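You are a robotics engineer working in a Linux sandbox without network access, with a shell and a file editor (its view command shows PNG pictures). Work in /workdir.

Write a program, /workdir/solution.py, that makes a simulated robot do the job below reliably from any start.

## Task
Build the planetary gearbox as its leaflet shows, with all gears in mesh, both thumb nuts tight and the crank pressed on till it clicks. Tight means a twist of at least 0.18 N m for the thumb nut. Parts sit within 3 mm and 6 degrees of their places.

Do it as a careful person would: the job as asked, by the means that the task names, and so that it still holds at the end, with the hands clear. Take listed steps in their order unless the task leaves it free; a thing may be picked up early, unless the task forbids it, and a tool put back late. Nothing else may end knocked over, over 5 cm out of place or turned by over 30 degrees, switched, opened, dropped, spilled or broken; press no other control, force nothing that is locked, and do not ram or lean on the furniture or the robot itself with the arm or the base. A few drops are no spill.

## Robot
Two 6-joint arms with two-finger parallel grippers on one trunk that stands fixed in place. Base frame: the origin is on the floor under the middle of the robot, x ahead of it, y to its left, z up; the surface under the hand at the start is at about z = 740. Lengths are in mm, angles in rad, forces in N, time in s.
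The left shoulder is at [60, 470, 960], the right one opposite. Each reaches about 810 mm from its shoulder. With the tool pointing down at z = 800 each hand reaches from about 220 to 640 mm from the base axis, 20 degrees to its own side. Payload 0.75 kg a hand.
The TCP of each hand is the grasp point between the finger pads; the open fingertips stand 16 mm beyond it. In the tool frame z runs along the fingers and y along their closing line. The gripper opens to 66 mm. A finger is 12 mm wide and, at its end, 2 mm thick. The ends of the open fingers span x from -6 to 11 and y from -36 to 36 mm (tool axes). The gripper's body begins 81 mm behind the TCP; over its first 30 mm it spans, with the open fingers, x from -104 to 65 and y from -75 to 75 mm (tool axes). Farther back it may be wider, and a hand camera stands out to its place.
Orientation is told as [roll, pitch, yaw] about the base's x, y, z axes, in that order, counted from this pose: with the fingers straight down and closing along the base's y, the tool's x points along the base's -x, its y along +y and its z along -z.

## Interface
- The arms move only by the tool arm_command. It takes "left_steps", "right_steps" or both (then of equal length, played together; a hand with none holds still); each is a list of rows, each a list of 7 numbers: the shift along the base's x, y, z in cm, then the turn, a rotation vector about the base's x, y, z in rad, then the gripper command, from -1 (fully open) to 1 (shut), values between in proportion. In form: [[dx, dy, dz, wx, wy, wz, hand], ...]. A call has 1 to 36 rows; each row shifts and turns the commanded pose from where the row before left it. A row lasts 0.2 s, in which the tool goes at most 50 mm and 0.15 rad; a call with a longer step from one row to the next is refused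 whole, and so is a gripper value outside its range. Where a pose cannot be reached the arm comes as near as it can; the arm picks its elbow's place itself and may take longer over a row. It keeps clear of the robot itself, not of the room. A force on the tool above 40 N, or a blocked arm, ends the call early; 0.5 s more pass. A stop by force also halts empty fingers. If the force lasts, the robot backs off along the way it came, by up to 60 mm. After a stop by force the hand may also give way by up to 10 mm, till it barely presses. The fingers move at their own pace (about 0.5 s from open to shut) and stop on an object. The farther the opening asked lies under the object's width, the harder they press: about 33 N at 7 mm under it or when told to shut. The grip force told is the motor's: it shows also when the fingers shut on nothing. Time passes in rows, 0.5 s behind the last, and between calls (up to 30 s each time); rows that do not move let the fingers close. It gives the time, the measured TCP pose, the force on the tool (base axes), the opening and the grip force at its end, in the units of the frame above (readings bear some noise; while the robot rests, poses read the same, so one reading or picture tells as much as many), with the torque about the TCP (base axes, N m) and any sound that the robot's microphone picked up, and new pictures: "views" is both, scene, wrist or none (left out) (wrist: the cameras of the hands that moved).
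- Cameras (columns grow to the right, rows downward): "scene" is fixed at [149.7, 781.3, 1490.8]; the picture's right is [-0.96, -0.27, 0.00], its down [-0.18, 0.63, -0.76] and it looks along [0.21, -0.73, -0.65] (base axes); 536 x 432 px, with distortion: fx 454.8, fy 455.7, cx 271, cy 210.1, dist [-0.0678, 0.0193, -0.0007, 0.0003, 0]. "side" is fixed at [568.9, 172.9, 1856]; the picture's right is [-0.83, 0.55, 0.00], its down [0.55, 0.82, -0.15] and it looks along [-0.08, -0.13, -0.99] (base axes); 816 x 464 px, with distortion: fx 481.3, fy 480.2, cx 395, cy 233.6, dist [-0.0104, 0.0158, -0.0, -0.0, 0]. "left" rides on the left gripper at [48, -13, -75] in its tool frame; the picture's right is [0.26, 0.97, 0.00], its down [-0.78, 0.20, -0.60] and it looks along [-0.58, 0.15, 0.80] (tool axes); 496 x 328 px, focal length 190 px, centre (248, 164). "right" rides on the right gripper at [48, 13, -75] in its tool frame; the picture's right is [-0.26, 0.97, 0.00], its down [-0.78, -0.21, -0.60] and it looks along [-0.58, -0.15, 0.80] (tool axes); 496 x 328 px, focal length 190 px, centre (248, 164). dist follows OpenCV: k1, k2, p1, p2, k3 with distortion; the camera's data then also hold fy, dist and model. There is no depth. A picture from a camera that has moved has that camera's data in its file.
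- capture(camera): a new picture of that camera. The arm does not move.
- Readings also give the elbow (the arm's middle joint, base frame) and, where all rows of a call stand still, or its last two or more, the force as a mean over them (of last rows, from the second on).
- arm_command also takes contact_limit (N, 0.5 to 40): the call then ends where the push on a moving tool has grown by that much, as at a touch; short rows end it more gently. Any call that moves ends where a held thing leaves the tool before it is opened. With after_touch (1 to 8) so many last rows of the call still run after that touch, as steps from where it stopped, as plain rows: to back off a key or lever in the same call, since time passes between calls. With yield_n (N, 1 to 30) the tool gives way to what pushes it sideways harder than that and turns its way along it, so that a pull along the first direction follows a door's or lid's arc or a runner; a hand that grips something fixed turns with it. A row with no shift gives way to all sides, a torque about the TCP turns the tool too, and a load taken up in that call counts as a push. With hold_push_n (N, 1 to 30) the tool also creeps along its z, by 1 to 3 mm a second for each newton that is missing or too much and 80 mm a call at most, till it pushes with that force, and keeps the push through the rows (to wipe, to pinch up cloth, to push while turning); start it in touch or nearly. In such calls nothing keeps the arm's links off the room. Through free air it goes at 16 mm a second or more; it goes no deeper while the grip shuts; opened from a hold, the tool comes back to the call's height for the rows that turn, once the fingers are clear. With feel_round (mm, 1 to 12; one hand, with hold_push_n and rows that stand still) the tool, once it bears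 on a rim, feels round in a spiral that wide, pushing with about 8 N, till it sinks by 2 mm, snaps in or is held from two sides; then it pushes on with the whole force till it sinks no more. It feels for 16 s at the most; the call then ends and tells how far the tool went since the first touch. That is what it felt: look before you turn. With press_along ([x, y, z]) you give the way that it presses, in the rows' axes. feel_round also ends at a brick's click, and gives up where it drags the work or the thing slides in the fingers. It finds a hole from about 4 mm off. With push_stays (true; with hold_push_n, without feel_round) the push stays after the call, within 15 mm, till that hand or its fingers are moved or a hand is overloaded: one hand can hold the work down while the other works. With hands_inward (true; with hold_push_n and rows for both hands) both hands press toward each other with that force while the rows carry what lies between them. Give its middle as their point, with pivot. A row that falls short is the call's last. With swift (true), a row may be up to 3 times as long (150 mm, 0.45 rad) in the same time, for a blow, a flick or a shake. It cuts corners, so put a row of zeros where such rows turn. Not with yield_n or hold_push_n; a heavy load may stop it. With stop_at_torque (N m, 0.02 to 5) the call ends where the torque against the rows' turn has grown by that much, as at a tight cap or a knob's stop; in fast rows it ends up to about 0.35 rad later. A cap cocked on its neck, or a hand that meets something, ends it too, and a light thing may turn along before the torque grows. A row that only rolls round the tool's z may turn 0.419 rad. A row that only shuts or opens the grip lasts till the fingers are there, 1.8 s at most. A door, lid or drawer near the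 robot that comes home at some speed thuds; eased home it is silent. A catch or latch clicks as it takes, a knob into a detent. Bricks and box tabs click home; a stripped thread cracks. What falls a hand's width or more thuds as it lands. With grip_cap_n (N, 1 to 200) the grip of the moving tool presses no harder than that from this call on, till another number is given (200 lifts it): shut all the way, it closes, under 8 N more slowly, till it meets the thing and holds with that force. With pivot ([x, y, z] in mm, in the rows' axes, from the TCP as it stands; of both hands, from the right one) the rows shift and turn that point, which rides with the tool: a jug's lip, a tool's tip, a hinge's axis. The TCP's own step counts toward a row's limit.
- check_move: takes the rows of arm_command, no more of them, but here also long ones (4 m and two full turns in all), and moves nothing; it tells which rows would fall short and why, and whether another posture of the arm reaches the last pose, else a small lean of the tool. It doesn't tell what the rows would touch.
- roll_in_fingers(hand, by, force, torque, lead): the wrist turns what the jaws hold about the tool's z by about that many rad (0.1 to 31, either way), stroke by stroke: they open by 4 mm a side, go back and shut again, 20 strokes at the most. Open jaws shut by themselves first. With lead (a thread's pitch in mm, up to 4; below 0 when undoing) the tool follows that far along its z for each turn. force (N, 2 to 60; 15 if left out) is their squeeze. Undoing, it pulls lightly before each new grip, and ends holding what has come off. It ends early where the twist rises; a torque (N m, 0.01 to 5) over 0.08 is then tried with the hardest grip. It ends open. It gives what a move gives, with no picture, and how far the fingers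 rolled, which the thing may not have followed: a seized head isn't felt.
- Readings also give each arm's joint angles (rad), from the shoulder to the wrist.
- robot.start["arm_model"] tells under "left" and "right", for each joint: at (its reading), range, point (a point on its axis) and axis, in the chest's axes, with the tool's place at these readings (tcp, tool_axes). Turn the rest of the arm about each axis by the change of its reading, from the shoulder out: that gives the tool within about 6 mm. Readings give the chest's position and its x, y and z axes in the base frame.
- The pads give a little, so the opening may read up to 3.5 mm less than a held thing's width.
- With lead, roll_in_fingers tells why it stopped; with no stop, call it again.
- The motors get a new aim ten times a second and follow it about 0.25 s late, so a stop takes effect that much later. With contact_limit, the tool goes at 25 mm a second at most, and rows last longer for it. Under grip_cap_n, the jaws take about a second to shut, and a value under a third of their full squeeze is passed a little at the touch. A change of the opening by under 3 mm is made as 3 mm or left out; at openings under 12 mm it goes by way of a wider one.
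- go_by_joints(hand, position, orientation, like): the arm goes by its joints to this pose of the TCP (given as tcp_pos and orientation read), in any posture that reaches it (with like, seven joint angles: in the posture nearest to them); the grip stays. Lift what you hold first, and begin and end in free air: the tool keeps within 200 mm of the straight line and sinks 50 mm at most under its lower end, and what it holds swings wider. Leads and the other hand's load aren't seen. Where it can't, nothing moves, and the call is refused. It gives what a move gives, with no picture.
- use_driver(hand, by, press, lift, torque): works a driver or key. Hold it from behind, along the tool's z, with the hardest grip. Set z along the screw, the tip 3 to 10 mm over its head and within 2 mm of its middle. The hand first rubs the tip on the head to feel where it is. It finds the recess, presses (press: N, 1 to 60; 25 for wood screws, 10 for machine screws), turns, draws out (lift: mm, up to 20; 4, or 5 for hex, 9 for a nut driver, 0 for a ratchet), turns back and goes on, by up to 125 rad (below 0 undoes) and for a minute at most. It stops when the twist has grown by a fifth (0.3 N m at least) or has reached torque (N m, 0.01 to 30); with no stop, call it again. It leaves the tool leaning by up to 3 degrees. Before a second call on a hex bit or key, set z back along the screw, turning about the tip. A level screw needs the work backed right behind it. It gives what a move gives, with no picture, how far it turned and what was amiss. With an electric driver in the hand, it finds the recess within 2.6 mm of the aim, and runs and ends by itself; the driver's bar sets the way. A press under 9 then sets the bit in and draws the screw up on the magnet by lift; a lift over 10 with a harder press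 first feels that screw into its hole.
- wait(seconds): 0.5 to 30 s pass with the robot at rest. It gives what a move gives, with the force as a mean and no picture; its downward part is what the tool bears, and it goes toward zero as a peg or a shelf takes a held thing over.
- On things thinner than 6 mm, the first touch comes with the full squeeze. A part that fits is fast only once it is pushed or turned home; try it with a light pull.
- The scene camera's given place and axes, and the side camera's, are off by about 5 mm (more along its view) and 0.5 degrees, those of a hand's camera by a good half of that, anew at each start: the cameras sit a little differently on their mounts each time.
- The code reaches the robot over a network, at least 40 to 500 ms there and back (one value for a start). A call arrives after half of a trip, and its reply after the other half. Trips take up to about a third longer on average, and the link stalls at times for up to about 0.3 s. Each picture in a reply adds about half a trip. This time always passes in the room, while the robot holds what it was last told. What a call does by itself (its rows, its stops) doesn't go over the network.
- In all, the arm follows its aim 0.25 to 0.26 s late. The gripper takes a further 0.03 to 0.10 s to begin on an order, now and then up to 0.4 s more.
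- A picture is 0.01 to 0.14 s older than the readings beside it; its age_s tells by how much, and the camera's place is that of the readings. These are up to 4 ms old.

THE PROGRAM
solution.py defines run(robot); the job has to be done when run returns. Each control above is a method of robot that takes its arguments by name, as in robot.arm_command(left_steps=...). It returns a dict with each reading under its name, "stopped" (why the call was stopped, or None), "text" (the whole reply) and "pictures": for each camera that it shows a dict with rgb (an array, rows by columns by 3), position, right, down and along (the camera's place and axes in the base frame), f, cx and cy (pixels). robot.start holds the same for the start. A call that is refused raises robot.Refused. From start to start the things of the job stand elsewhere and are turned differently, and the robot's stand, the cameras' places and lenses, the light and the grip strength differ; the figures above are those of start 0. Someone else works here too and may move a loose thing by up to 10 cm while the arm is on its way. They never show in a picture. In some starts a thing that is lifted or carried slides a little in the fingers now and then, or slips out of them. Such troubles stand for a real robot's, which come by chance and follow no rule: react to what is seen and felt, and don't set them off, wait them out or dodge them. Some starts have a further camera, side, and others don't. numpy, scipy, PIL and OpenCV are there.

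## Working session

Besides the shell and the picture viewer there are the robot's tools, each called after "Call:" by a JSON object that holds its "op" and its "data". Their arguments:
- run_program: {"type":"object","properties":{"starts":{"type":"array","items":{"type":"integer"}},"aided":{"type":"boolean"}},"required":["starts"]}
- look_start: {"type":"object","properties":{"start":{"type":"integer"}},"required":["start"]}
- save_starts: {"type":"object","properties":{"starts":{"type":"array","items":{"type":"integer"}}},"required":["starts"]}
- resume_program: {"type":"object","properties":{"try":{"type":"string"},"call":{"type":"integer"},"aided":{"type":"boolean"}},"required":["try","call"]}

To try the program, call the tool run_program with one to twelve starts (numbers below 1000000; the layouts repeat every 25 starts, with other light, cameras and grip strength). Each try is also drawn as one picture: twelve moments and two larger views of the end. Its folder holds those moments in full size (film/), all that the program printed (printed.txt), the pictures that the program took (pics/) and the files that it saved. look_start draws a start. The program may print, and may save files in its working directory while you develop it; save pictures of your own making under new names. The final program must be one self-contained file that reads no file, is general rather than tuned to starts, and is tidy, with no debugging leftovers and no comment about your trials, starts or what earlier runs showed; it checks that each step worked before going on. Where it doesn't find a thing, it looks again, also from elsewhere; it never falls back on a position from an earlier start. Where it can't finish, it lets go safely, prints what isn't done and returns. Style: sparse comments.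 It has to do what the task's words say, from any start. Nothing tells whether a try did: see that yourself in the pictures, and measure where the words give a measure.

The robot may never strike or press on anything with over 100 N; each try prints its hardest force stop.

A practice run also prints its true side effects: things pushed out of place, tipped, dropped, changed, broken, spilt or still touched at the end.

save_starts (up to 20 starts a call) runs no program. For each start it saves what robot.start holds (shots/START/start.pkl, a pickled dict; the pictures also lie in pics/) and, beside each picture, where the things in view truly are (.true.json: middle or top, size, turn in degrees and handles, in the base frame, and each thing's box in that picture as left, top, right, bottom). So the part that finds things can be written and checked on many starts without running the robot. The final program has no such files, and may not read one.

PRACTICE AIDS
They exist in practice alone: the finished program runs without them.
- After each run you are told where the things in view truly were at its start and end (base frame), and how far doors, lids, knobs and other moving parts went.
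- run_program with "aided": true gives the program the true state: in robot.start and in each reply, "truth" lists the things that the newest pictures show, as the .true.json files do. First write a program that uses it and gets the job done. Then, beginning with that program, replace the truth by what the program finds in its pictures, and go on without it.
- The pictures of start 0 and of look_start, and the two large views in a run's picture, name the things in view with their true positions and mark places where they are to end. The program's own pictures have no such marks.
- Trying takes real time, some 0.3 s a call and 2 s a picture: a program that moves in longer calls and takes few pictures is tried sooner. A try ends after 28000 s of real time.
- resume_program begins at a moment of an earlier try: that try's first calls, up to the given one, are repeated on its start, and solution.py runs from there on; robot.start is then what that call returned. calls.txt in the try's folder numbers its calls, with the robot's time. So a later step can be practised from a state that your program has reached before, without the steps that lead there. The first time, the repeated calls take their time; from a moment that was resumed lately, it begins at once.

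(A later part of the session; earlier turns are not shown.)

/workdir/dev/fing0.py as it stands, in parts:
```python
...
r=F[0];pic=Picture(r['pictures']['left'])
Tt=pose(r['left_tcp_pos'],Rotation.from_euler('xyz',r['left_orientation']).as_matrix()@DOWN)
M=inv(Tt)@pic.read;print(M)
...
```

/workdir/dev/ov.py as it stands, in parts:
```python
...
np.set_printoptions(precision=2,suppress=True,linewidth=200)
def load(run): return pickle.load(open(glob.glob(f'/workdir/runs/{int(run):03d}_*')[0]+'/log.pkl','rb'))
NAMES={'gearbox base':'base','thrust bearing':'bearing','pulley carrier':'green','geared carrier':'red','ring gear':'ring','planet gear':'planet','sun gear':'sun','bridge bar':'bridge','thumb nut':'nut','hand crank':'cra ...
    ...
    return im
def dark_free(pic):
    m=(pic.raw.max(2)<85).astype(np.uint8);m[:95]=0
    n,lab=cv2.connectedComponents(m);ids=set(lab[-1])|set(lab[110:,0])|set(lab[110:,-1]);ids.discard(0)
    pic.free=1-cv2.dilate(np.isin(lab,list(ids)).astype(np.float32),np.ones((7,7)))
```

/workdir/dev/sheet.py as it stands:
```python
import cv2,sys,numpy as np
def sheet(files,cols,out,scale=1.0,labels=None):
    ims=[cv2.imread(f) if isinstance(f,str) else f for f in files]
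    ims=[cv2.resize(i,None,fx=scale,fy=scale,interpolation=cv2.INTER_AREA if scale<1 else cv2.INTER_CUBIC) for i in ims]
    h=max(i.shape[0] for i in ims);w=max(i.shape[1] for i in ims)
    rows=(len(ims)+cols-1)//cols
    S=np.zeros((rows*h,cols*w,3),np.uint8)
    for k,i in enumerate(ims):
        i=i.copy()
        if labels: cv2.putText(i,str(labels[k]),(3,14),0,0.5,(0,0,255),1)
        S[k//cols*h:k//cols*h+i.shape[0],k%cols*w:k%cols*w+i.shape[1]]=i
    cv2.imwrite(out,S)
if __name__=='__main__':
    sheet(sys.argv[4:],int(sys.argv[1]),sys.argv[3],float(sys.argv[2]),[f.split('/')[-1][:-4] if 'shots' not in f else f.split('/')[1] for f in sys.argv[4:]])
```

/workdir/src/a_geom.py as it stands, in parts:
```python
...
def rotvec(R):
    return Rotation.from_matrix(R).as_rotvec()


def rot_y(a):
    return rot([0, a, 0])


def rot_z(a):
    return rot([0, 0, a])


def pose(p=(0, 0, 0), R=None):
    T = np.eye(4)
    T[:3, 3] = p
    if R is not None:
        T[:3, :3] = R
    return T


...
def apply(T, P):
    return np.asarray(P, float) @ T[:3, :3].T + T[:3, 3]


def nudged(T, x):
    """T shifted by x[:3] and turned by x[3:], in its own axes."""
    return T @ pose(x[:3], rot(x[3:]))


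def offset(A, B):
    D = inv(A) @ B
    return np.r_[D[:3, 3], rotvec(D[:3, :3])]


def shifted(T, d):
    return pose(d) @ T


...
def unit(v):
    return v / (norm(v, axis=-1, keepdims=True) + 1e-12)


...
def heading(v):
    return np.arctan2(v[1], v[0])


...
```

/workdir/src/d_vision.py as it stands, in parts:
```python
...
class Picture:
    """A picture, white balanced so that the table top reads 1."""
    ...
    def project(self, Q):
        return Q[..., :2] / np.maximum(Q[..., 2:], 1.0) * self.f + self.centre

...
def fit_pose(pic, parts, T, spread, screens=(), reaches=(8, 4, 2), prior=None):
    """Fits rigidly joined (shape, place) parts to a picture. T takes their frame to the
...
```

View /workdir/dev/v/a.png

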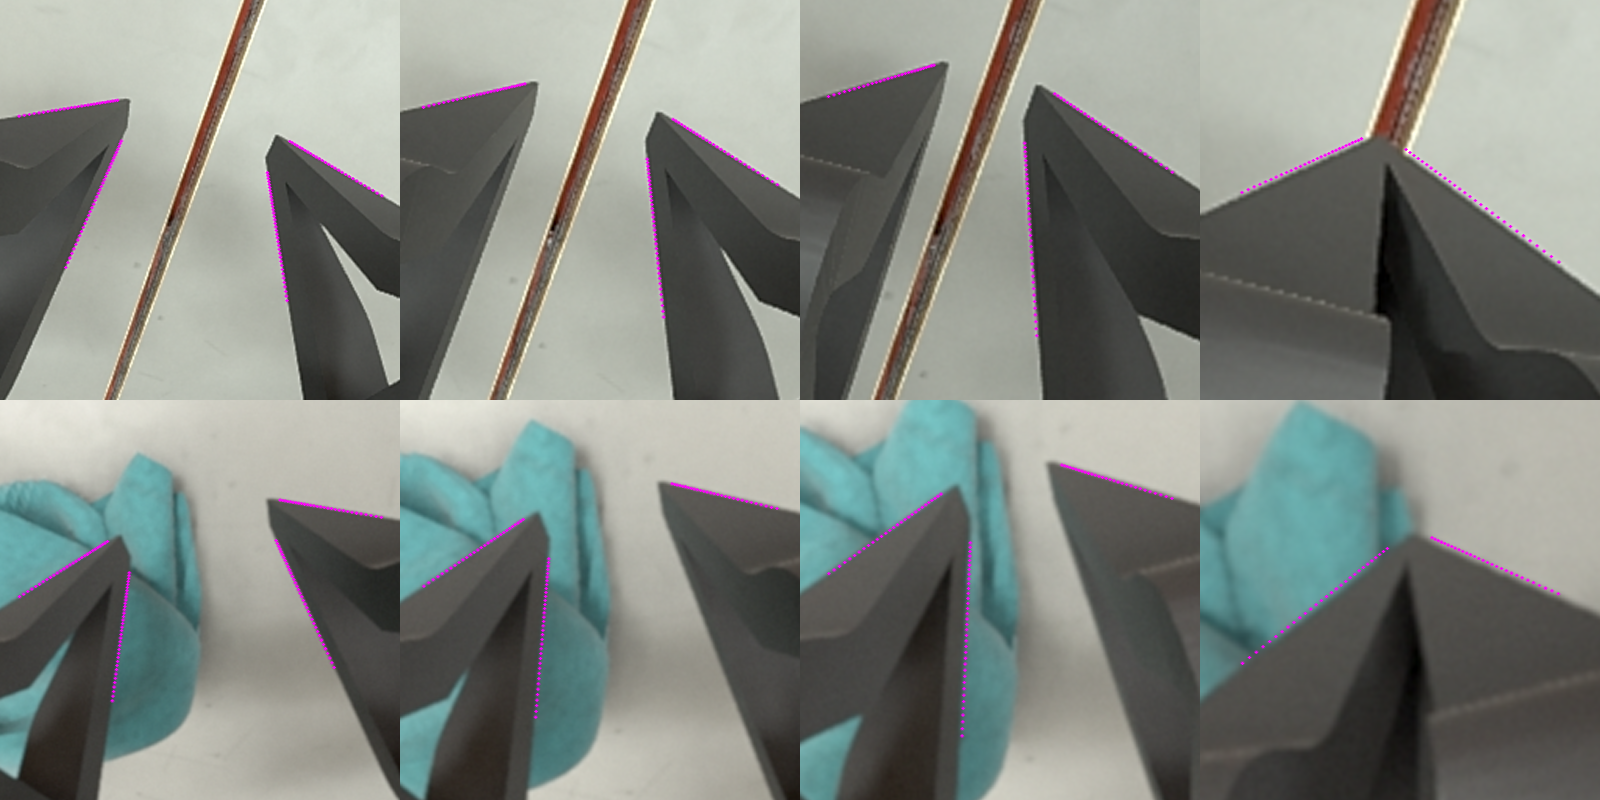

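```bash
cd /workdir; cat > src/e_arm.py <<'E'


# ---------------------------------------------------------------- the hand

OPEN, TIP = 66.0, 16.0
SEEN_AT = np.array([0.0, -0.48, 1.0])


def prism(profile, y0, y1):
    return np.array([[x, y, z] for y in (y0, y1) for x, z in profile], float)


# Convex blocks in the tool's axes; a finger's y counts from its pad.
FINGER = [np.vstack([prism([(-2.5, 16), (8, 16)], 0, 1.6), prism([(-21.5, -40), (19.5, -40)], 5.3, 25)]),
          prism([(19, -39), (25, -47), (27.6, -52), (27.6, -57), (24, -60.5), (19, -61), (-24, -61), (-21.5, -40)], 6, 25),
          prism([(20, -60), (22, -78), (-24, -78), (-24, -60)], 6, 26)]
BODY = [prism([(-104, -81), (65, -81), (80, -130), (-104, -130)], -75, 75), prism([(35, -68), (75, -78), (75, -90), (35, -90)], -40, 40)]
FINGER_PLANES, BODY_PLANES = ([np.unique(ConvexHull(b).equations.round(4), axis=0) for b in part] for part in (FINGER, BODY))


def hand_gap(T, width, points):
    """How far the points stay from the hand with its tool at T."""
    P = apply(inv(T), points)
    beside = np.c_[P[:, 0], np.abs(P[:, 1]) - width / 2, P[:, 2]]
    return min((Q @ planes[:, :3].T + planes[:, 3]).max(1).min(initial=99.0)
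               for Q, blocks in ((beside, FINGER_PLANES), (P, BODY_PLANES)) for planes in blocks)


class FingerLines:
    """The long straight edges of the open fingers, as the hand's camera sees them."""
    paint = "black"

    def __init__(self, width):
        rows = []
        for a, b, out in (([8.95, 3.07, 12], [15.5, 16.69, -20], 1), ([-4.07, 0.6, 11], [-18.15, 4.34, -30], -1)):
            for side in (-1, 1):
                P = (np.linspace(a, b, 32) + [0, width / 2, 0]) * [1, side, 1]
                rows.append(np.c_[P, np.tile(np.r_[unit(P[-1] - P[0]), out, 0.5 * out * side, 0], (32, 1))])
        self.rows = np.vstack(rows)

    def outline(self, eye):
        return self.rows[:, :3], self.rows[:, 3:6], self.rows[:, 6:], np.ones(len(self.rows), bool)


# ---------------------------------------------------------------- the arms

class Arm:
    """One arm. Poses are true ones as far as its calibration knows; q are joint readings."""
    LOW = np.array([-2.9, -1.7, 0.4, -2.9, 0.25, -2.98])
    HIGH = np.array([2.9, 1.15, 2.95, 2.9, 2.12, 2.98])
    SAG = np.array([0, 20, 9, 0, 0, 0]) * 1e-3
    PLAY = np.array([7, 14, 4, 3, 3, 5]) * 1e-3
    # Doubts of the calibration: joint zeros, the shoulder's place, the hand's seat.
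    DOUBT = np.r_[np.full(6, 2.5 * DEG), np.full(3, 3.0), np.full(3, 1.5), np.full(3, 0.4 * DEG)]

    def __init__(self, robot, name):
        self.robot, self.name = robot, name
        self.side = -1 if name == "left" else 1
        self.shoulder = np.array([60.0, -470.0 * self.side, 960.0])
        self.errors = np.zeros(len(self.DOUBT))
        self.grip, self.held = -1.0, None
        self.take(robot.start)
        self.mount = self.told_mount = inv(self.reading) @ Picture(robot.start["pictures"][name]).read
        self.lag = np.array([self.SAG + self.PLAY, self.SAG - self.PLAY])
        self.forget_aim()

    def take(self, reply):
        turn = Rotation.from_euler("xyz", reply[self.name + "_orientation"]).as_matrix()
        self.reading = pose(reply[self.name + "_tcp_pos"], turn @ DOWN)
        self.q = self.joints(self.reading)
        self.width = reply[self.name + "_gripper_width"]
        self.force = np.array(reply[self.name + "_ft_force"])
        self.reply = reply

    def forget_aim(self):
        self.aim = self.q - self.lag.mean(0)
        self.way = np.zeros(6)

    def forward(self, q):
        R = rot_z(self.side * q[0]) @ rot_y(q[1])
        p = self.shoulder + R @ [60, 0, 300]
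        R = R @ rot_y(q[2])
        wrist = p + 300 * R[:, 2]
        R = R @ rot_z(self.side * q[3]) @ rot_y(q[4]) @ rot_z(self.side * q[5])
        return pose(wrist + 200 * R[:, 2], R)

    def joints(self, T):
        w = T[:3, 3] - 200 * T[:3, 2] - self.shoulder
        upper, crook = np.hypot(60, 300), np.arctan2(60, 300)
        bend = np.arccos(np.clip((w @ w - upper ** 2 - 300 ** 2) / (600 * upper), -1, 1))
        lift = np.arctan2(norm(w[:2]), w[2]) - np.arctan2(300 * np.sin(bend), upper + 300 * np.cos(bend))
        M = (rot_z(heading(w)) @ rot_y(lift + bend)).T @ T[:3, :3]
        return np.array([self.side * heading(w), lift - crook, bend + crook, self.side * heading(M[:, 2]),
                         np.arccos(np.clip(M[2, 2], -1, 1)), self.side * np.arctan2(M[2, 1], -M[2, 0])])

    def tool_at(self, q, errors=None):
        e = self.errors if errors is None else errors
        return nudged(shifted(self.forward(q + e[:6]), e[6:9]), e[9:15])

    @property
    def tool(self):
        return self.tool_at(self.q)

    def solve(self, T):
        e = self.errors
        return self.joints(shifted(T, -e[6:9]) @ inv(nudged(np.eye(4), e[9:15]))) - e[:6]

    def room(self, T):
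        """How far the joints stay from their ends at T, in rad; below zero it is out of reach."""
        q = self.solve(T)
        return min((q - self.LOW).min(), (self.HIGH - q).min())

    def path(self, poses, pace):
        """Joint readings row by row, straight from pose to pose and eased at both ends."""
        rows, q0 = [], self.q
        for T in poses:
            q1 = self.solve(T)
            p0, p1 = self.forward(q0)[:3, 3], self.forward(q1)[:3, 3]
            turn = max(norm(offset(self.forward(q0), self.forward(q1))[3:]), abs(q1[5] - q0[5]))
            n = int(max(norm(p1 - p0) / pace, turn / 0.11)) + 1
            steps = np.r_[0.4, np.ones(n - 1), 0.7, 0.3] if n > 1 else np.ones(1)
            for s in np.cumsum(steps) / steps.sum():
                rows.append(self.joints(pose(p0 + s * (p1 - p0), self.forward(q0 + s * (q1 - q0))[:3, :3])))
            q0 = q1
        return rows

    def go(self, *poses, pace=32.0, free=True, **options):
        """Moves through the poses, aiming beyond each joint's friction. Tells why it stopped, if it did."""
        aims, last, way = [], self.q, np.zeros(6)
        for q in self.path(poses, pace):
            moves = np.abs(q - last) > 4e-4
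            way = np.where(moves, np.sign(q - last), way)
            last = np.where(moves, q, last)
            aims.append(q - self.lag.mean(0) + way * (self.lag[0] - self.lag[1]) / 2)
        before = self.q
        stopped = self.play(aims, **options)
        if free and not stopped:
            self.learn(way, np.abs(self.q - before).max() > 0.05)
        return stopped

    def learn(self, way, far):
        for j in np.flatnonzero(way):
            k = int(way[j] > 0)
            miss = self.q[j] - self.aim[j] - self.lag[k, j]
            self.lag[k, j] += miss * (0.9 if far else 0.6)
            self.lag[1 - k, j] += miss * (0.9 if far else 0.2)
        middle = self.lag.mean(0)
        play = np.clip((self.lag[0] - self.lag[1]) / 2, 0.4 * self.PLAY, 1.8 * self.PLAY)
        self.lag = np.array([middle + play, middle - play])

    def play(self, aims, still=1, **options):
        rows, A = [], self.forward(self.aim)
        for q in aims:
            B = self.forward(q)
            shift, turn = B[:3, 3] - A[:3, 3], rotvec(B[:3, :3] @ A[:3, :3].T)
            n = int(max(norm(shift) / 48, norm(turn) / 0.145)) + 1
            rows += [[*(shift / n / 10), *(turn / n), self.grip]] * n
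            A = B
        rows += [[0, 0, 0, 0, 0, 0, self.grip]] * still
        for k in range(0, len(rows), 36):
            self.take(self.robot.arm_command(**{self.name + "_steps": rows[k:k + 36]}, **options))
            if self.reply["stopped"]:
                self.forget_aim()
                return self.reply["stopped"]
        self.aim = aims[-1] if aims else self.aim
        return None

    def settle(self, T, within=0.6, tries=4):
        for _ in range(tries):
            miss = offset(self.tool, T)
            if norm(miss[:3]) < within and norm(miss[3:]) < 0.012 * within + 0.004:
                break
            self.go(T)

    def set_opening(self, width):
        self.grip = float(np.clip(1 - 2 * width / OPEN, -1, 1))

    def open_to(self, width, **options):
        self.set_opening(width)
        return self.play([], still=3, **options)

    def look(self):
        return self.view(self.robot.capture(camera=self.name)["pictures"][self.name])

    def view(self, shot):
        """A picture of the hand's camera, with its place and with the fingers masked."""
        pic = Picture(shot)
        pic.arm, pic.q = self, self.joints(pic.read @ inv(self.told_mount))
        hidden = np.zeros(pic.free.shape, np.uint8)
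        for side in (-1, 1):
            for block, margin in zip(FINGER, (4, 9, 12)):
                uv = pic.project(apply(inv(self.mount), (block + [0, self.width / 2, 0]) * [1, side, 1]))
                hull = cv2.convexHull(np.clip(uv, -3000, 3000).round().astype(np.int32))
                cv2.fillConvexPoly(hidden, hull, 1)
                cv2.polylines(hidden, [hull], True, 1, margin)
        pic.free = 1 - hidden.astype(np.float32)
        return pic

    def eye(self, q, errors=None):
        return self.tool_at(q, errors) @ self.mount

    def find_mount(self, shots):
        """Where the camera sits, from how the open fingers show in its pictures."""
        lines, told = [(FingerLines(self.width), np.eye(4))], inv(self.told_mount)
        spread, found = [3, 3, 3, 0.001, 0.001, 0.001], []
        for shot in shots:
            pic = Picture(shot)
            fits = [fit_pose(pic, lines, nudged(told, [x, y, 0, 0, 0, 0]), spread, reaches=(10, 5, 2), prior=told)
                    for x, y in ((0, 0), (4, 0), (-4, 0), (0, 4), (0, -4))]
            best = max(fits, key=lambda fit: fit.score)
            if best.score > 0.55:
                found.append(offset(told, best.T))
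        if found:
            self.mount = inv(nudged(told, np.median(found, 0)))

    def viewpoint(self, point, distance, turn=0.0, lean=0.0):
        """A tool pose within reach that shows the point clear of the fingers, or None."""
        out = heading(point - self.shoulder)
        for tilt in np.arange(lean, 56 * DEG, 5 * DEG):
            R = rot_z(out) @ rot_y(-tilt) @ rot_z(turn - out) @ DOWN
            T = pose(point - R @ apply(self.mount, distance * unit(SEEN_AT)), R)
            if self.room(T) > 0.05:
                return T
        return None
E
cat > dev/wrap.py <<'E'


# ======== dev only ========
import pickle, time, os, traceback, sys
np.set_printoptions(precision=2, suppress=True, linewidth=200)
LOG = []
def rec(kind, **kw):
    LOG.append(dict(kind=kind, **kw))
class Proxy:
    def __init__(s, robot):
        s._r, s.start, s.Refused, s.n, s.truth, s.t = robot, robot.start, robot.Refused, 0, {}, 0
    def __getattr__(s, name):
        f = getattr(s._r, name)
        def call(**kw):
            r = f(**kw); s.n += 1; s.t = r.get('t', s.t)
            rec('call', name=name, args=kw, reply=r, n=s.n)
            return r
        return call
_go = Arm.go
def go(self, *poses, **kw):
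    b = dict(q0=self.q.copy(), aim0=self.aim.copy(), lag=self.lag.copy(), want=self.solve(poses[-1]))
    out = _go(self, *poses, **kw)
    rec('go', hand=self.name, q=self.q.copy(), aim=self.aim.copy(), miss=self.tool[:3, 3] - poses[-1][:3, 3], free=kw.get('free', True) and not out, **b)
    return out
Arm.go = go
def dump():
    pickle.dump(LOG, open('log.pkl', 'wb'))
E
cat > dev/t1.py <<'E'
def run(robot):
    robot=Proxy(robot);rec('start',reply=robot.start)
    arms=[Arm(robot,h) for h in('left','right')]
    park=lambda a: pose([300,-450*a.side,950],DOWN)
    for a in arms:
        a.find_mount([robot.start['pictures'][a.name]]);a.go(park(a))
    for a in arms:
        for k,(y,xs) in enumerate(((400,(290,390,490,590,700)),(130,(700,590,490,390,290)))):
            for i,x in enumerate(xs):
                p=np.array([x,-a.side*y-30,TABLE])
                T=a.viewpoint(p,250,turn=a.side*(0.26+(0.35 if i%2 else -0.1)),lean=max(0,(x-480)*0.002))
                if T is None: print('none',p);continue
                a.go(T);a.look()
        a.go(park(a))
    dump()
E
cat > dev/mk.sh <<'E'
#!/bin/bash
cd /workdir; cat src/[a-z]_*.py "$@" > solution.py; python3 -m py_compile solution.py && wc -l solution.py
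E
chmod +x dev/mk.sh; dev/mk.sh dev/wrap.py dev/t1.py
```

```text
696 solution.py
```

Call:
{"op": "run_program", "data": {"starts": [0,1,2,3], "aided": true}}

```text
start 0: the program ran to its end; ended at 70 s after 44 calls; force stops 0; side effects: none; picture: runs/009_start0/film.png
truly, at the start (base frame, mm): gearbox base middle [432.0, 120.0, 786.0], turned -90.0 degrees; thrust bearing middle [404.0, -177.0, 744.0], turned -72.0 degrees; pulley carrier middle [567.0, -28.0, 755.0], turned -41.0 degrees; geared carrier middle [349.0, -84.0, 756.0], turned -170.0 degrees; ring gear middle [511.0, 329.0, 750.0], turned -87.0 degrees; ring gear middle [329.0, 327.0, 750.0], turned 179.0 degrees; planet gear middle [304.0, -246.0, 747.0], turned 129.0 degrees; planet gear middle [427.0, -34.0, 747.0], turned 115.0 degrees; planet gear middle [262.0, -144.0, 747.0], turned -36.0 degrees; planet gear middle [700.0, -245.0, 747.0], turned 43.0 degrees; planet gear middle [539.0, 105.0, 747.0], turned -149.0 degrees; planet gear middle [510.0, -313.0, 747.0], turned -107.0 degrees; sun gear middle [266.0, -53.0, 758.0], turned -27.0 degrees; bridge bar middle [277.0, 58.0, 744.0], turned -34.0 degrees; thumb nut middle [601.0, 404.0, 747.0], turned -176.0 degrees; thumb nut middle [616.0, 120.0, 747.0], turned 6.0 degrees
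truly, at the end (base frame, mm): gearbox base middle [432.0, 120.0, 786.0], turned -90.0 degrees; thrust bearing middle [404.0, -177.0, 744.0], turned -72.0 degrees; pulley carrier middle [567.0, -28.0, 755.0], turned -41.0 degrees; geared carrier middle [349.0, -84.0, 756.0], turned -170.0 degrees; ring gear middle [511.0, 329.0, 750.0], turned -87.0 degrees; ring gear middle [329.0, 327.0, 750.0], turned 179.0 degrees; planet gear middle [304.0, -246.0, 747.0], turned 129.0 degrees; planet gear middle [427.0, -34.0, 747.0], turned 115.0 degrees; planet gear middle [262.0, -144.0, 747.0], turned -36.0 degrees; planet gear middle [700.0, -245.0, 747.0], turned 43.0 degrees; planet gear middle [539.0, 105.0, 747.0], turned -149.0 degrees; planet gear middle [510.0, -313.0, 747.0], turned -107.0 degrees; sun gear middle [266.0, -53.0, 758.0], turned -27.0 degrees; bridge bar middle [277.0, 58.0, 744.0], turned -34.0 degrees; thumb nut middle [601.0, 404.0, 747.0], turned -176.0 degrees; thumb nut middle [616.0, 120.0, 747.0], turned 6.0 degrees

start 1: the program ran to its end; ended at 64 s after 44 calls; force stops 0; side effects: none; picture: runs/009_start1/film.png
truly, at the start (base frame, mm): gearbox base middle [514.0, -29.0, 786.0], turned -152.0 degrees; thrust bearing middle [652.0, -61.0, 744.0], turned -131.0 degrees; pulley carrier middle [624.0, -482.0, 755.0], turned 166.0 degrees; geared carrier middle [331.0, 103.0, 756.0], turned -164.0 degrees; ring gear middle [586.0, 152.0, 750.0], turned -9.0 degrees; ring gear middle [349.0, 232.0, 750.0], turned -168.0 degrees; planet gear middle [632.0, -234.0, 747.0], turned 177.0 degrees; planet gear middle [670.0, -297.0, 747.0], turned -131.0 degrees; planet gear middle [296.0, -229.0, 747.0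], turned 172.0 degrees; planet gear middle [429.0, -320.0, 747.0], turned 28.0 degrees; planet gear middle [501.0, -205.0, 747.0], turned 114.0 degrees; planet gear middle [575.0, -318.0, 747.0], turned -103.0 degrees; sun gear middle [303.0, -167.0, 758.0], turned 161.0 degrees; bridge bar middle [325.0, 10.0, 744.0], turned 3.0 degrees; thumb nut middle [561.0, 324.0, 747.0], turned 57.0 degrees; hand crank middle [421.0, -171.0, 750.0], turned 27.0 degrees
truly, at the end (base frame, mm): gearbox base middle [514.0, -29.0, 786.0], turned -152.0 degrees; thrust bearing middle [652.0, -61.0, 744.0], turned -131.0 degrees; pulley carrier middle [624.0, -482.0, 755.0], turned 166.0 degrees; geared carrier middle [331.0, 103.0, 756.0], turned -164.0 degrees; ring gear middle [586.0, 152.0, 750.0], turned -9.0 degrees; ring gear middle [349.0, 232.0, 750.0], turned -168.0 degrees; planet gear middle [632.0, -234.0, 747.0], turned 177.0 degrees; planet gear middle [670.0, -297.0, 747.0], turned -131.0 degrees; planet gear middle [296.0, -229.0, 747.0], turned 172.0 degrees; planet gear middle [429.0, -320.0, 747.0], turned 28.0 degrees; planet gear middle [501.0, -205.0, 747.0], turned 114.0 degrees; planet gear middle [575.0, -318.0, 747.0], turned -103.0 degrees; sun gear middle [303.0, -167.0, 758.0], turned 161.0 degrees; bridge bar middle [325.0, 10.0, 744.0], turned 3.0 degrees; thumb nut middle [477.0, 326.0, 747.0], turned -149.0 degrees; thumb nut middle [561.0, 324.0, 747.0], turned 57.0 degrees

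start 2: the program ran to its end; ended at 72 s after 44 calls; force stops 0; side effects: none; picture: runs/009_start2/film.png
truly, at the start (base frame, mm): gearbox base middle [455.0, 68.0, 786.0], turned -93.0 degrees; thrust bearing middle [629.0, -109.0, 744.0], turned -57.0 degrees; pulley carrier middle [685.0, -182.0, 755.0], turned 7.0 degrees; geared carrier middle [355.0, -246.0, 756.0], turned 147.0 degrees; ring gear middle [556.0, 275.0, 750.0], turned 94.0 degrees; ring gear middle [379.0, 245.0, 750.0], turned 175.0 degrees; planet gear middle [584.0, 127.0, 747.0], turned -63.0 degrees; planet gear middle [498.0, -238.0, 747.0], turned -168.0 degrees; planet gear middle [555.0, -6.0, 747.0], turned 88.0 degrees; planet gear middle [612.0, -234.0, 747.0], turned 94.0 degrees; planet gear middle [320.0, -111.0, 747.0], turned 154.0 degrees; planet gear middle [544.0, -322.0, 747.0], turned -41.0 degrees; sun gear middle [285.0, 38.0, 758.0], turned -109.0 degrees; bridge bar middle [353.0, 81.0, 744.0], turned -94.0 degrees; thumb nut middle [446.0, 441.0, 747.0], turned -94.0 degrees; thumb nut middle [638.0, 164.0, 747.0], turned 8.0 degrees
truly, at the end (base frame, mm): gearbox base middle [455.0, 68.0, 786.0], turned -93.0 degrees; thrust bearing middle [629.0, -109.0, 744.0], turned -57.0 degrees; pulley carrier middle [685.0, -182.0, 755.0], turned 7.0 degrees; geared carrier middle [355.0, -246.0, 756.0], turned 147.0 degrees; ring gear middle [556.0, 275.0, 750.0], turned 94.0 degrees; ring gear middle [379.0, 245.0, 750.0], turned 175.0 degrees; planet gear middle [584.0, 127.0, 747.0], turned -63.0 degrees; planet gear middle [498.0, -238.0, 747.0], turned -168.0 degrees; planet gear middle [555.0, -6.0, 747.0], turned 88.0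 degrees; planet gear middle [612.0, -234.0, 747.0], turned 94.0 degrees; planet gear middle [320.0, -111.0, 747.0], turned 154.0 degrees; planet gear middle [544.0, -322.0, 747.0], turned -41.0 degrees; sun gear middle [285.0, 38.0, 758.0], turned -109.0 degrees; bridge bar middle [353.0, 81.0, 744.0], turned -94.0 degrees; thumb nut middle [446.0, 441.0, 747.0], turned -94.0 degrees; thumb nut middle [638.0, 164.0, 747.0], turned 8.0 degrees

start 3: the program ran to its end; ended at 64 s after 44 calls; force stops 0; side effects: none; picture: runs/009_start3/film.png
truly, at the start (base frame, mm): gearbox base middle [481.0, -7.0, 786.0], turned -87.0 degrees; thrust bearing middle [652.0, -77.0, 744.0], turned 126.0 degrees; pulley carrier middle [409.0, -469.0, 755.0], turned -107.0 degrees; geared carrier middle [617.0, -233.0, 756.0], turned -65.0 degrees; ring gear middle [555.0, 165.0, 750.0], turned -87.0 degrees; ring gear middle [343.0, 189.0, 750.0], turned 115.0 degrees; planet gear middle [371.0, -168.0, 747.0], turned -107.0 degrees; planet gear middle [689.0, -380.0, 747.0], turned 170.0 degrees; planet gear middle [412.0, -337.0, 747.0], turned 88.0 degrees; planet gear middle [426.0, -258.0, 747.0], turned 85.0 degrees; planet gear middle [534.0, -187.0, 747.0], turned 17.0 degrees; planet gear middle [309.0, -234.0, 747.0], turned 114.0 degrees; sun gear middle [509.0, -350.0, 758.0], turned 19.0 degrees; bridge bar middle [310.0, 11.0, 744.0], turned -125.0 degrees; thumb nut middle [457.0, 288.0, 747.0], turned 37.0 degrees; thumb nut middle [564.0, 274.0, 747.0], turned 68.0 degrees
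truly, at the end (base frame, mm): gearbox base middle [481.0, -7.0, 786.0], turned -87.0 degrees; thrust bearing middle [652.0, -77.0, 744.0], turned 126.0 degrees; pulley carrier middle [409.0, -469.0, 755.0], turned -107.0 degrees; geared carrier middle [617.0, -233.0, 756.0], turned -65.0 degrees; ring gear middle [555.0, 165.0, 750.0], turned -87.0 degrees; ring gear middle [343.0, 189.0, 750.0], turned 115.0 degrees; planet gear middle [371.0, -168.0, 747.0], turned -107.0 degrees; planet gear middle [689.0, -380.0, 747.0], turned 170.0 degrees; planet gear middle [412.0, -337.0, 747.0], turned 88.0 degrees; planet gear middle [426.0, -258.0, 747.0], turned 85.0 degrees; planet gear middle [534.0, -187.0, 747.0], turned 17.0 degrees; planet gear middle [309.0, -234.0, 747.0], turned 114.0 degrees; sun gear middle [509.0, -350.0, 758.0], turned 19.0 degrees; bridge bar middle [310.0, 11.0, 744.0], turned -125.0 degrees; thumb nut middle [457.0, 288.0, 747.0], turned 37.0 degrees; thumb nut middle [564.0, 274.0, 747.0], turned 68.0 degrees
```

```bash
cd /workdir; cat > dev/lib.py <<'E'
import sys,glob,pickle,os,time,json
sys.path.insert(0,'/workdir/dev')
exec(''.join(open(f).read() for f in sorted(glob.glob('/workdir/src/[a-z]_*.py'))))
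from sheet import sheet
np.set_printoptions(precision=2,suppress=True,linewidth=200)
_s=open('/workdir/dev/ov.py').read()
exec(_s[_s.index('NAMES='):_s.index('def dark_free')])
def rundir(run,start=None): return sorted(glob.glob(f'/workdir/runs/{int(run):03d}_start'+('*' if start is None else str(start))))[0]
def load(run,start=None): return pickle.load(open(rundir(run,start)+'/log.pkl','rb'))
class Fake:
    def __init__(s,start): s.start=start
def replay(L):
    """arms and the pictures they took"""
    st=L[0]['reply'];arms={h:Arm(Fake(st),h) for h in('left','right')}
    for h,a in arms.items(): a.find_mount([st['pictures'][h]])
    pics=[]
    for e in L:
        if e['kind']=='call':
            r=e['reply']
            if 'left_tcp_pos' in r:
                for a in arms.values(): a.take(r)
            for h in arms:
                if h in (r.get('pictures') or {}):
                    p=arms[h].view(r['pictures'][h]);p.truth=r.get('truth');p.n=e['n'];pics.append(p)
    return arms,pics
def masked(pic):
    im=pic.raw[:,:,::-1].astype(np.uint8).copy()
    cs,_=cv2.findContours((pic.free<.5).astype(np.uint8),cv2.RETR_LIST,cv2.CHAIN_APPROX_SIMPLE)
    cv2.drawContours(im,cs,-1,(255,0,255),1);return im
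E
python3 - <<'E'
exec(open('/workdir/dev/lib.py').read())
L=load(9,1);arms,pics=replay(L)
sheet([masked(p) for p in pics],5,'dev/v/a.png',0.72)
print([k for k in L[3]['reply']] if L[3]['kind']=='call' else L[3].keys())
E
```

```text
['stopped', 'text', 't', 'left_tcp_pos', 'left_orientation', 'left_ft_force', 'left_ft_torque', 'left_gripper_width', 'left_finger_force', 'left_joint angles', 'left_elbow', 'right_tcp_pos', 'right_orientation', 'right_ft_force', 'right_ft_torque', 'right_gripper_width', 'right_finger_force', 'right_joint angles', 'right_elbow', "right joints allow a turn about the tool's z of", 'chest position', 'chest axes', 'truth', 'pictures']
```

View /workdir/dev/v/a.png

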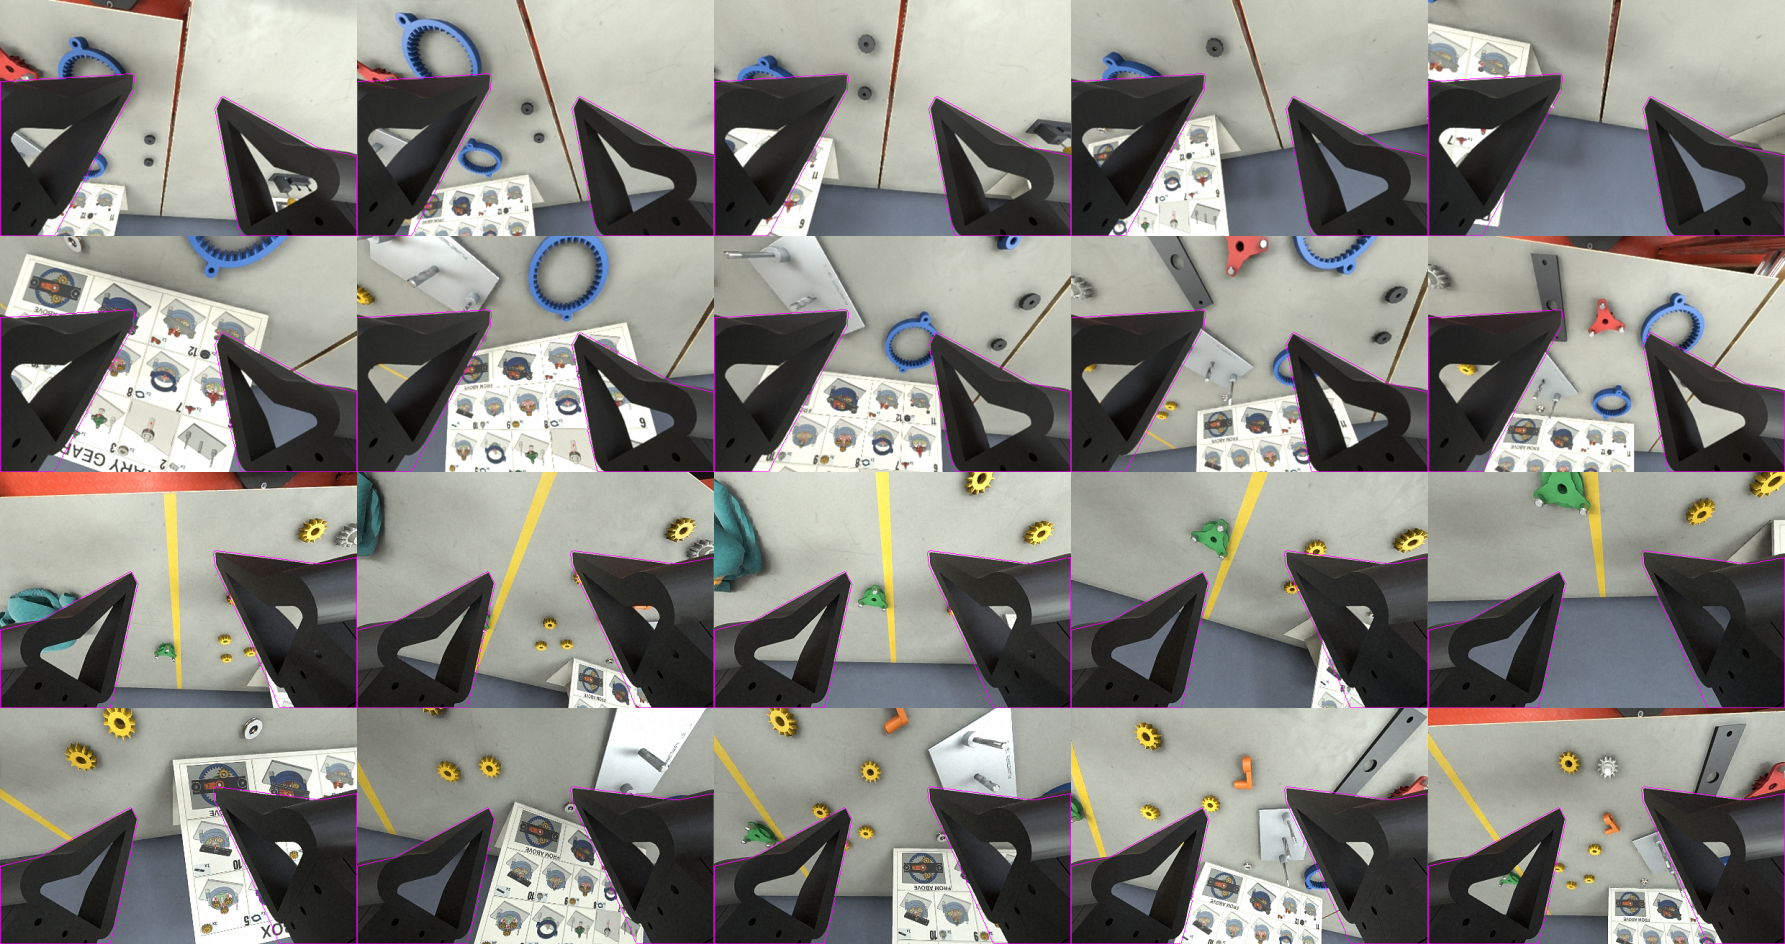

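```bash
cd /workdir; cat > dev/lag.py <<'E'
exec(open('/workdir/dev/lib.py').read())
rows=[]
for run in sys.argv[1:]:
  for d in sorted(glob.glob(f'runs/{int(run):03d}_*')):
    L=pickle.load(open(d+'/log.pkl','rb'))
    G=[e for e in L if e['kind']=='go' and e['free']]
    print(d,'miss rms',np.sqrt(np.mean([e['miss']**2 for e in G],0)),'q miss',1e3*np.sqrt(np.mean([(e['q']-e['want'])**2 for e in G],0)))
    rows+=[(d+e['hand'],e) for e in G]
def feats(j,q):
    a=q[1];b=q[1]+q[2];c=b+q[4]*np.cos(q[3])
    return {0:[],1:[np.sin(a+.2),np.sin(b),np.sin(c)],2:[np.sin(b),np.sin(c)],3:[np.sin(q[3])],4:[np.sin(c)],5:[]}[j]
for j in range(6):
    R=[(k,e) for k,e in rows if abs(e['q'][j]-e['q0'][j])>0.01]
    s=np.array([np.sign(e['aim'][j]-e['want'][j]+e['lag'].mean(0)[j]) for k,e in R]);y=np.array([e['q'][j]-e['aim'][j] for k,e in R])*1e3
    F=np.array([[1]+feats(j,e['q']) for k,e in R]);X=np.c_[F,-s[:,None]*F]
    c=np.linalg.lstsq(X,y,rcond=None)[0];r=y-X@c
    print(j,len(R),c,'rms',r.std().round(2),'play by arm',np.array([-(r*s)[[k==kk for k,e in R]].mean() for kk in sorted({k for k,e in R})]))
E
python3 dev/lag.py 9
```

```text
runs/009_start0 miss rms [2.07 1.35 1.67] q miss [3.8  8.38 8.96 6.77 7.12 6.01]
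runs/009_start1 miss rms [1.76 1.54 2.22] q miss [2.94 7.34 6.1  6.01 7.27 5.23]
runs/009_start2 miss rms [1.5  1.62 2.28] q miss [3.22 8.05 4.86 5.12 5.66 4.96]
runs/009_start3 miss rms [1.71 1.71 2.25] q miss [ 2.92 10.61 11.14  6.36  8.96  5.57]
0 93 [2.93 5.87] rms 2.81 play by arm [ 0.47  1.27 -0.74  0.34 -0.82 -0.01 -0.03 -0.38]
1 96 [ 37.19  12.89 -20.41   7.56  54.87  14.93 -52.52  -3.42] rms 4.12 play by arm [-0.75 -0.41  0.76  1.71  0.18 -0.25 -1.76  0.54]
2 95 [ 50.55 -45.99   4.22  39.18 -34.27  -5.41] rms 6.21 play by arm [-2.61  0.59  0.68  2.56 -0.18 -0.52 -3.26  2.46]
3 40 [ -4.11 946.85   6.81  24.7 ] rms 2.86 play by arm [-0.31 -0.77 -0.54  1.59 -0.69  0.83 -1.01  0.73]
4 95 [-2.03 17.8   1.   -6.36] rms 5.54 play by arm [ 0.03 -0.01  0.9  -1.28 -0.27  1.19  1.14 -1.62]
5 96 [4.67 5.62] rms 5.1 play by arm [-1.17 -0.02 -0.39  1.22 -0.15 -1.2  -0.16  1.87]
```

```bash
cd /workdir; cat > dev/t2.py <<'E'
def run(robot):
    robot=Proxy(robot);rec('start',reply=robot.start)
    a=Arm(robot,'right');l=Arm(robot,'left');l.go(pose([300,450,950],DOWN))
    T=pose([345,0,900],rot_z(0.3)@DOWN)
    a.go(T);a.settle(T)
    def show(tag,M):
        M=np.array(M);print(tag,'mean',M.mean(0),'sd',M.std(0))
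    def m(T): return np.r_[a.tool[:3,3]-T[:3,3],1e3*(a.q-a.solve(T))]
    M=[]
    for i in range(10): a.play([],still=2);M.append(m(T))
    show('still',M)
    M=[]
    for i in range(10): a.play([a.aim+1e-5*(-1)**i],still=2);M.append(m(T))
    show('tiny',M);print(np.array(M))
    M=[]
    for i in range(12): a.go(T);M.append(m(T))
    show('same',M);print(np.array(M)[:,:3].T)
    U=shifted(T,[0,0,10])
    for pace,still in((32,1),(2,1),(32,6)):
        M=[]
        for i in range(10):
            a.go(U);a.go(T,pace=pace,still=still);M.append(m(T))
        show(f'updown {pace} {still}',M)
    print(a.lag*1e3)
    dump()
E
dev/mk.sh dev/wrap.py dev/t2.py
```

```text
706 solution.py
```

Call:
{"op": "run_program", "data": {"starts": [1], "aided": true}}

```text
start 1: the program ran to its end; ended at 131 s after 98 calls; force stops 0; side effects: none; picture: runs/010_start1/film.png
truly, at the start (base frame, mm): gearbox base middle [514.0, -29.0, 786.0], turned -152.0 degrees; thrust bearing middle [652.0, -61.0, 744.0], turned -131.0 degrees; pulley carrier middle [624.0, -482.0, 755.0], turned 166.0 degrees; geared carrier middle [331.0, 103.0, 756.0], turned -164.0 degrees; ring gear middle [586.0, 152.0, 750.0], turned -9.0 degrees; ring gear middle [349.0, 232.0, 750.0], turned -168.0 degrees; planet gear middle [632.0, -234.0, 747.0], turned 177.0 degrees; planet gear middle [670.0, -297.0, 747.0], turned -131.0 degrees; planet gear middle [296.0, -229.0, 747.0], turned 172.0 degrees; planet gear middle [429.0, -320.0, 747.0], turned 28.0 degrees; planet gear middle [501.0, -205.0, 747.0], turned 114.0 degrees; planet gear middle [575.0, -318.0, 747.0], turned -103.0 degrees; sun gear middle [303.0, -167.0, 758.0], turned 161.0 degrees; bridge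 bar middle [325.0, 10.0, 744.0], turned 3.0 degrees; thumb nut middle [561.0, 324.0, 747.0], turned 57.0 degrees; hand crank middle [421.0, -171.0, 750.0], turned 27.0 degrees
truly, at the end (base frame, mm): gearbox base middle [514.0, -29.0, 786.0], turned -152.0 degrees; thrust bearing middle [652.0, -61.0, 744.0], turned -131.0 degrees; pulley carrier middle [624.0, -482.0, 755.0], turned 166.0 degrees; geared carrier middle [331.0, 103.0, 756.0], turned -164.0 degrees; ring gear middle [586.0, 152.0, 750.0], turned -9.0 degrees; ring gear middle [349.0, 232.0, 750.0], turned -168.0 degrees; planet gear middle [632.0, -234.0, 747.0], turned 177.0 degrees; planet gear middle [670.0, -297.0, 747.0], turned -131.0 degrees; planet gear middle [296.0, -229.0, 747.0], turned 172.0 degrees; planet gear middle [429.0, -320.0, 747.0], turned 28.0 degrees; planet gear middle [501.0, -205.0, 747.0], turned 114.0 degrees; planet gear middle [575.0, -318.0, 747.0], turned -103.0 degrees; sun gear middle [303.0, -167.0, 758.0], turned 161.0 degrees; bridge bar middle [325.0, 10.0, 744.0], turned 3.0 degrees; thumb nut middle [561.0, 324.0, 747.0], turned 57.0 degrees; hand crank middle [421.0, -171.0, 750.0], turned 27.0 degrees
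still mean [-0.62  1.78  1.6   3.3  -2.88 -0.04 -1.83 -5.12  4.09] sd [0.27 0.09 0.48 0.44 1.55 1.35 0.4  0.67 0.73]
tiny mean [-1.15  1.81  3.17  4.63 -6.98  2.25 -3.15 -5.36  4.96] sd [0.09 0.08 0.41 0.28 1.2  1.29 0.39 1.09 0.3 ]
[[-1.    1.7   2.5   4.25 -6.    2.69 -3.04 -6.07  4.58]
 [-1.    1.7   2.7   4.25 -6.1   2.22 -3.04 -5.49  4.58]
 [-1.1   1.7   2.8   4.41 -6.41  2.45 -3.04 -5.41  4.74]
 [-1.1   1.8   3.    4.5  -6.1   1.2  -3.04 -4.48  4.83]
 [-1.2   1.9   3.1   4.75 -5.98  0.66 -3.05 -4.05  5.08]
 [-1.2   1.9   3.2   4.75 -6.04  0.42 -3.05 -3.76  5.08]
 [-1.2   1.9   3.4   4.48 -6.8   1.16 -2.29 -4.4   4.72]
 [-1.3   1.9   3.6   5.12 -8.62  3.86 -3.65 -6.76  5.51]
 [-1.2   1.8   3.6   4.87 -8.79  4.17 -3.64 -6.9   5.26]
 [-1.2   1.8   3.8   4.87 -8.9   3.69 -3.64 -6.32  5.26]]
same mean [ 0.29  0.   -0.03 -0.64  0.87 -1.48  0.53  0.71 -0.54] sd [0.63 0.74 1.02 1.51 1.72 4.11 2.52 4.42 1.48]
[[ 0.9  0.8  1.3  0.6 -0.6 -0.5  0.2 -0.4 -0.6  0.8  0.5  0.5]
 [-1.4  0.3  1.5  0.4  0.5 -0.8  0.5 -0.  -0.9  0.3 -0.2 -0.2]
 [-1.6  1.3  1.5  0.7 -0.6 -1.9 -0.1 -0.8  0.2  0.9 -0.   0. ]]
updown 32 1 mean [ 0.13  0.32  0.15 -0.05 -1.49  2.25  0.4  -3.92  0.41] sd [0.48 0.96 1.51 0.59 3.25 7.83 2.72 5.38 1.39]
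updown 2 1 mean [ 0.17  0.75  0.84  0.34  0.96 -4.58  0.28  1.37  0.7 ] sd [0.8  0.8  2.04 0.42 2.61 8.16 2.74 5.98 2.33]
updown 32 6 mean [ 0.28  0.54  0.2   0.35 -0.78  0.77 -0.78 -3.72 -0.46] sd [0.39 0.58 1.18 0.14 4.27 5.14 1.5  4.26 2.83]
[[ 5.56 48.22  3.23 -3.95  8.79  2.89]
 [-5.54 20.91 -8.83 -7.78  5.12 -1.55]]
```

```bash
cd /workdir; cat > dev/t2.py <<'E'
def run(robot):
    robot=Proxy(robot);rec('start',reply=robot.start)
    a=Arm(robot,'right');l=Arm(robot,'left');l.go(pose([300,450,950],DOWN))
    T=pose([345,0,900],rot_z(0.3)@DOWN)
    a.go(T);a.settle(T)
    def m(): return np.r_[a.tool[:3,3]-T[:3,3],1e3*(a.q-a.aim)]
    A0=a.aim.copy();F=a.forward(A0)
    for n,dz in((1,25),(5,25),(1,4)):
        print('rows',n,'dz',dz)
        up=[a.joints(shifted(F,[0,0,dz*(k+1)/n])) for k in range(n)]
        M=[]
        for i in range(7):
            a.play(up,still=1);a.play(up[-2::-1]+[A0] if n>1 else [A0],still=1);M.append(m())
        print(np.array(M).T.round(1))
    dump()
E
dev/mk.sh dev/wrap.py dev/t2.py
```

```text
696 solution.py
```

Call:
{"op": "run_program", "data": {"starts": [1], "aided": true}}

```text
start 1: the program ran to its end; ended at 66 s after 48 calls; force stops 0; side effects: none; picture: runs/011_start1/film.png
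truly, at the start (base frame, mm): gearbox base middle [514.0, -29.0, 786.0], turned -152.0 degrees; thrust bearing middle [652.0, -61.0, 744.0], turned -131.0 degrees; pulley carrier middle [624.0, -482.0, 755.0], turned 166.0 degrees; geared carrier middle [331.0, 103.0, 756.0], turned -164.0 degrees; ring gear middle [586.0, 152.0, 750.0], turned -9.0 degrees; ring gear middle [349.0, 232.0, 750.0], turned -168.0 degrees; planet gear middle [632.0, -234.0, 747.0], turned 177.0 degrees; planet gear middle [670.0, -297.0, 747.0], turned -131.0 degrees; planet gear middle [296.0, -229.0, 747.0], turned 172.0 degrees; planet gear middle [429.0, -320.0, 747.0], turned 28.0 degrees; planet gear middle [501.0, -205.0, 747.0], turned 114.0 degrees; planet gear middle [575.0, -318.0, 747.0], turned -103.0 degrees; sun gear middle [303.0, -167.0, 758.0], turned 161.0 degrees; bridge bar middle [325.0, 10.0, 744.0], turned 3.0 degrees; thumb nut middle [561.0, 324.0, 747.0], turned 57.0 degrees; hand crank middle [421.0, -171.0, 750.0], turned 27.0 degrees
truly, at the end (base frame, mm): gearbox base middle [514.0, -29.0, 786.0], turned -152.0 degrees; thrust bearing middle [652.0, -61.0, 744.0], turned -131.0 degrees; pulley carrier middle [624.0, -482.0, 755.0], turned 166.0 degrees; geared carrier middle [331.0, 103.0, 756.0], turned -164.0 degrees; ring gear middle [586.0, 152.0, 750.0], turned -9.0 degrees; ring gear middle [349.0, 232.0, 750.0], turned -168.0 degrees; planet gear middle [632.0, -234.0, 747.0], turned 177.0 degrees; planet gear middle [670.0, -297.0, 747.0], turned -131.0 degrees; planet gear middle [296.0, -229.0, 747.0], turned 172.0 degrees; planet gear middle [429.0, -320.0, 747.0], turned 28.0 degrees; planet gear middle [501.0, -205.0, 747.0],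 turned 114.0 degrees; planet gear middle [575.0, -318.0, 747.0], turned -103.0 degrees; sun gear middle [303.0, -167.0, 758.0], turned 161.0 degrees; bridge bar middle [325.0, 10.0, 744.0], turned 3.0 degrees; thumb nut middle [561.0, 324.0, 747.0], turned 57.0 degrees; hand crank middle [421.0, -171.0, 750.0], turned 27.0 degrees
rows 1 dz 25
[[ -0.3   0.1  -0.2  -0.6  -0.3  -0.9  -0.9]
 [  4.2   5.3   4.9   4.2   5.2   4.4   4.6]
 [  2.3   3.7   2.   -0.8   2.4  -0.5   0.5]
 [ -3.3  -2.9  -2.7  -2.7  -2.4  -2.1  -1.9]
 [ 22.6  27.8  28.9  29.1  26.9  29.1  29.4]
 [ -9.5 -23.8 -20.3 -11.3 -17.8 -12.1 -16.1]
 [ -0.3  -0.3  -0.5  -0.7  -0.3  -0.7  -0.7]
 [  9.6  18.7  16.8  10.5  13.6  11.4  15.1]
 [  0.    0.5  -0.4  -1.3  -1.   -0.7  -0.5]]
rows 5 dz 25
[[ -0.6  -1.2  -1.3  -1.9  -1.2  -1.3  -1.2]
 [  5.1   4.4   4.5   3.9   4.7   4.9   4.8]
 [  1.   -0.4  -0.4  -2.3  -1.1  -0.2  -0.5]
 [ -2.5  -1.6  -2.1  -1.1  -1.6  -1.5  -1.8]
 [ 27.9  28.2  29.3  28.9  27.8  28.7  28.7]
 [-15.  -10.9 -12.8  -5.7  -7.8 -12.4 -11.4]
 [  1.   -0.7   1.4  -0.2   0.2   0.8   0.8]
 [ 11.3  11.   12.7   8.8   6.2  10.8   9.7]
 [ -1.3  -0.2  -1.9  -0.9  -1.4  -1.3  -1.6]]
rows 1 dz 4
[[ -1.7  -1.9  -2.1  -2.6  -2.3  -2.5  -1.5]
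 [  4.3   4.2   3.6   3.    3.6   3.1   4.4]
 [ -0.6  -0.5  -3.3  -3.2  -3.2  -2.4  -1.6]
 [ -1.1  -0.9  -1.9  -1.   -1.1  -0.9  -1.4]
 [ 27.4  29.2  28.5  28.7  26.4  28.2  28.9]
 [ -8.6 -12.4  -1.6  -2.4   1.9  -4.1  -8.1]
 [  0.   -0.2   1.9   0.2   0.6  -0.4   0. ]
 [ 10.4  15.1   5.9  10.6   3.   12.1   8.3]
 [ -0.9  -0.5  -2.8  -1.8  -1.9  -0.6  -2.1]]
```

```bash
cd /workdir; cat > dev/t2.py <<'E'
def run(robot):
    robot=Proxy(robot);rec('start',reply=robot.start)
    a=Arm(robot,'right');l=Arm(robot,'left');l.go(pose([300,450,950],DOWN))
    T=pose([345,-100,900],rot_z(0.3)@DOWN)
    a.go(T);a.settle(T)
    def m(): return np.r_[a.tool[:3,3]-T[:3,3]]
    A0=a.aim.copy();F=a.forward(A0)
    out=unit((T[:3,3]-a.shoulder)*[1,1,0]);sd=np.cross(UP,out);B=np.array([out,sd,UP])
    for tag,d in(('radial',out*25),('side',sd*25)):
        M=[]
        for i in range(9):
            a.play([a.joints(shifted(F,d))],still=1);a.play([A0],still=1);M.append(B@m())
        print(tag);print(np.array(M).T.round(1))
    for tag,d,still in(('ramp z',UP*-0.5,1),('ramp side',-sd*0.5,1),('ramp z, no still',UP*-0.5,0)):
        M=[]
        for i in range(18):
            F=shifted(F,d);a.play([a.joints(F)],still=still);M.append(B@m())
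        print(tag);print(np.array(M).T.round(1))
    print(a.reply['text'])
    dump()
E
dev/mk.sh dev/wrap.py dev/t2.py
```

```text
701 solution.py
```

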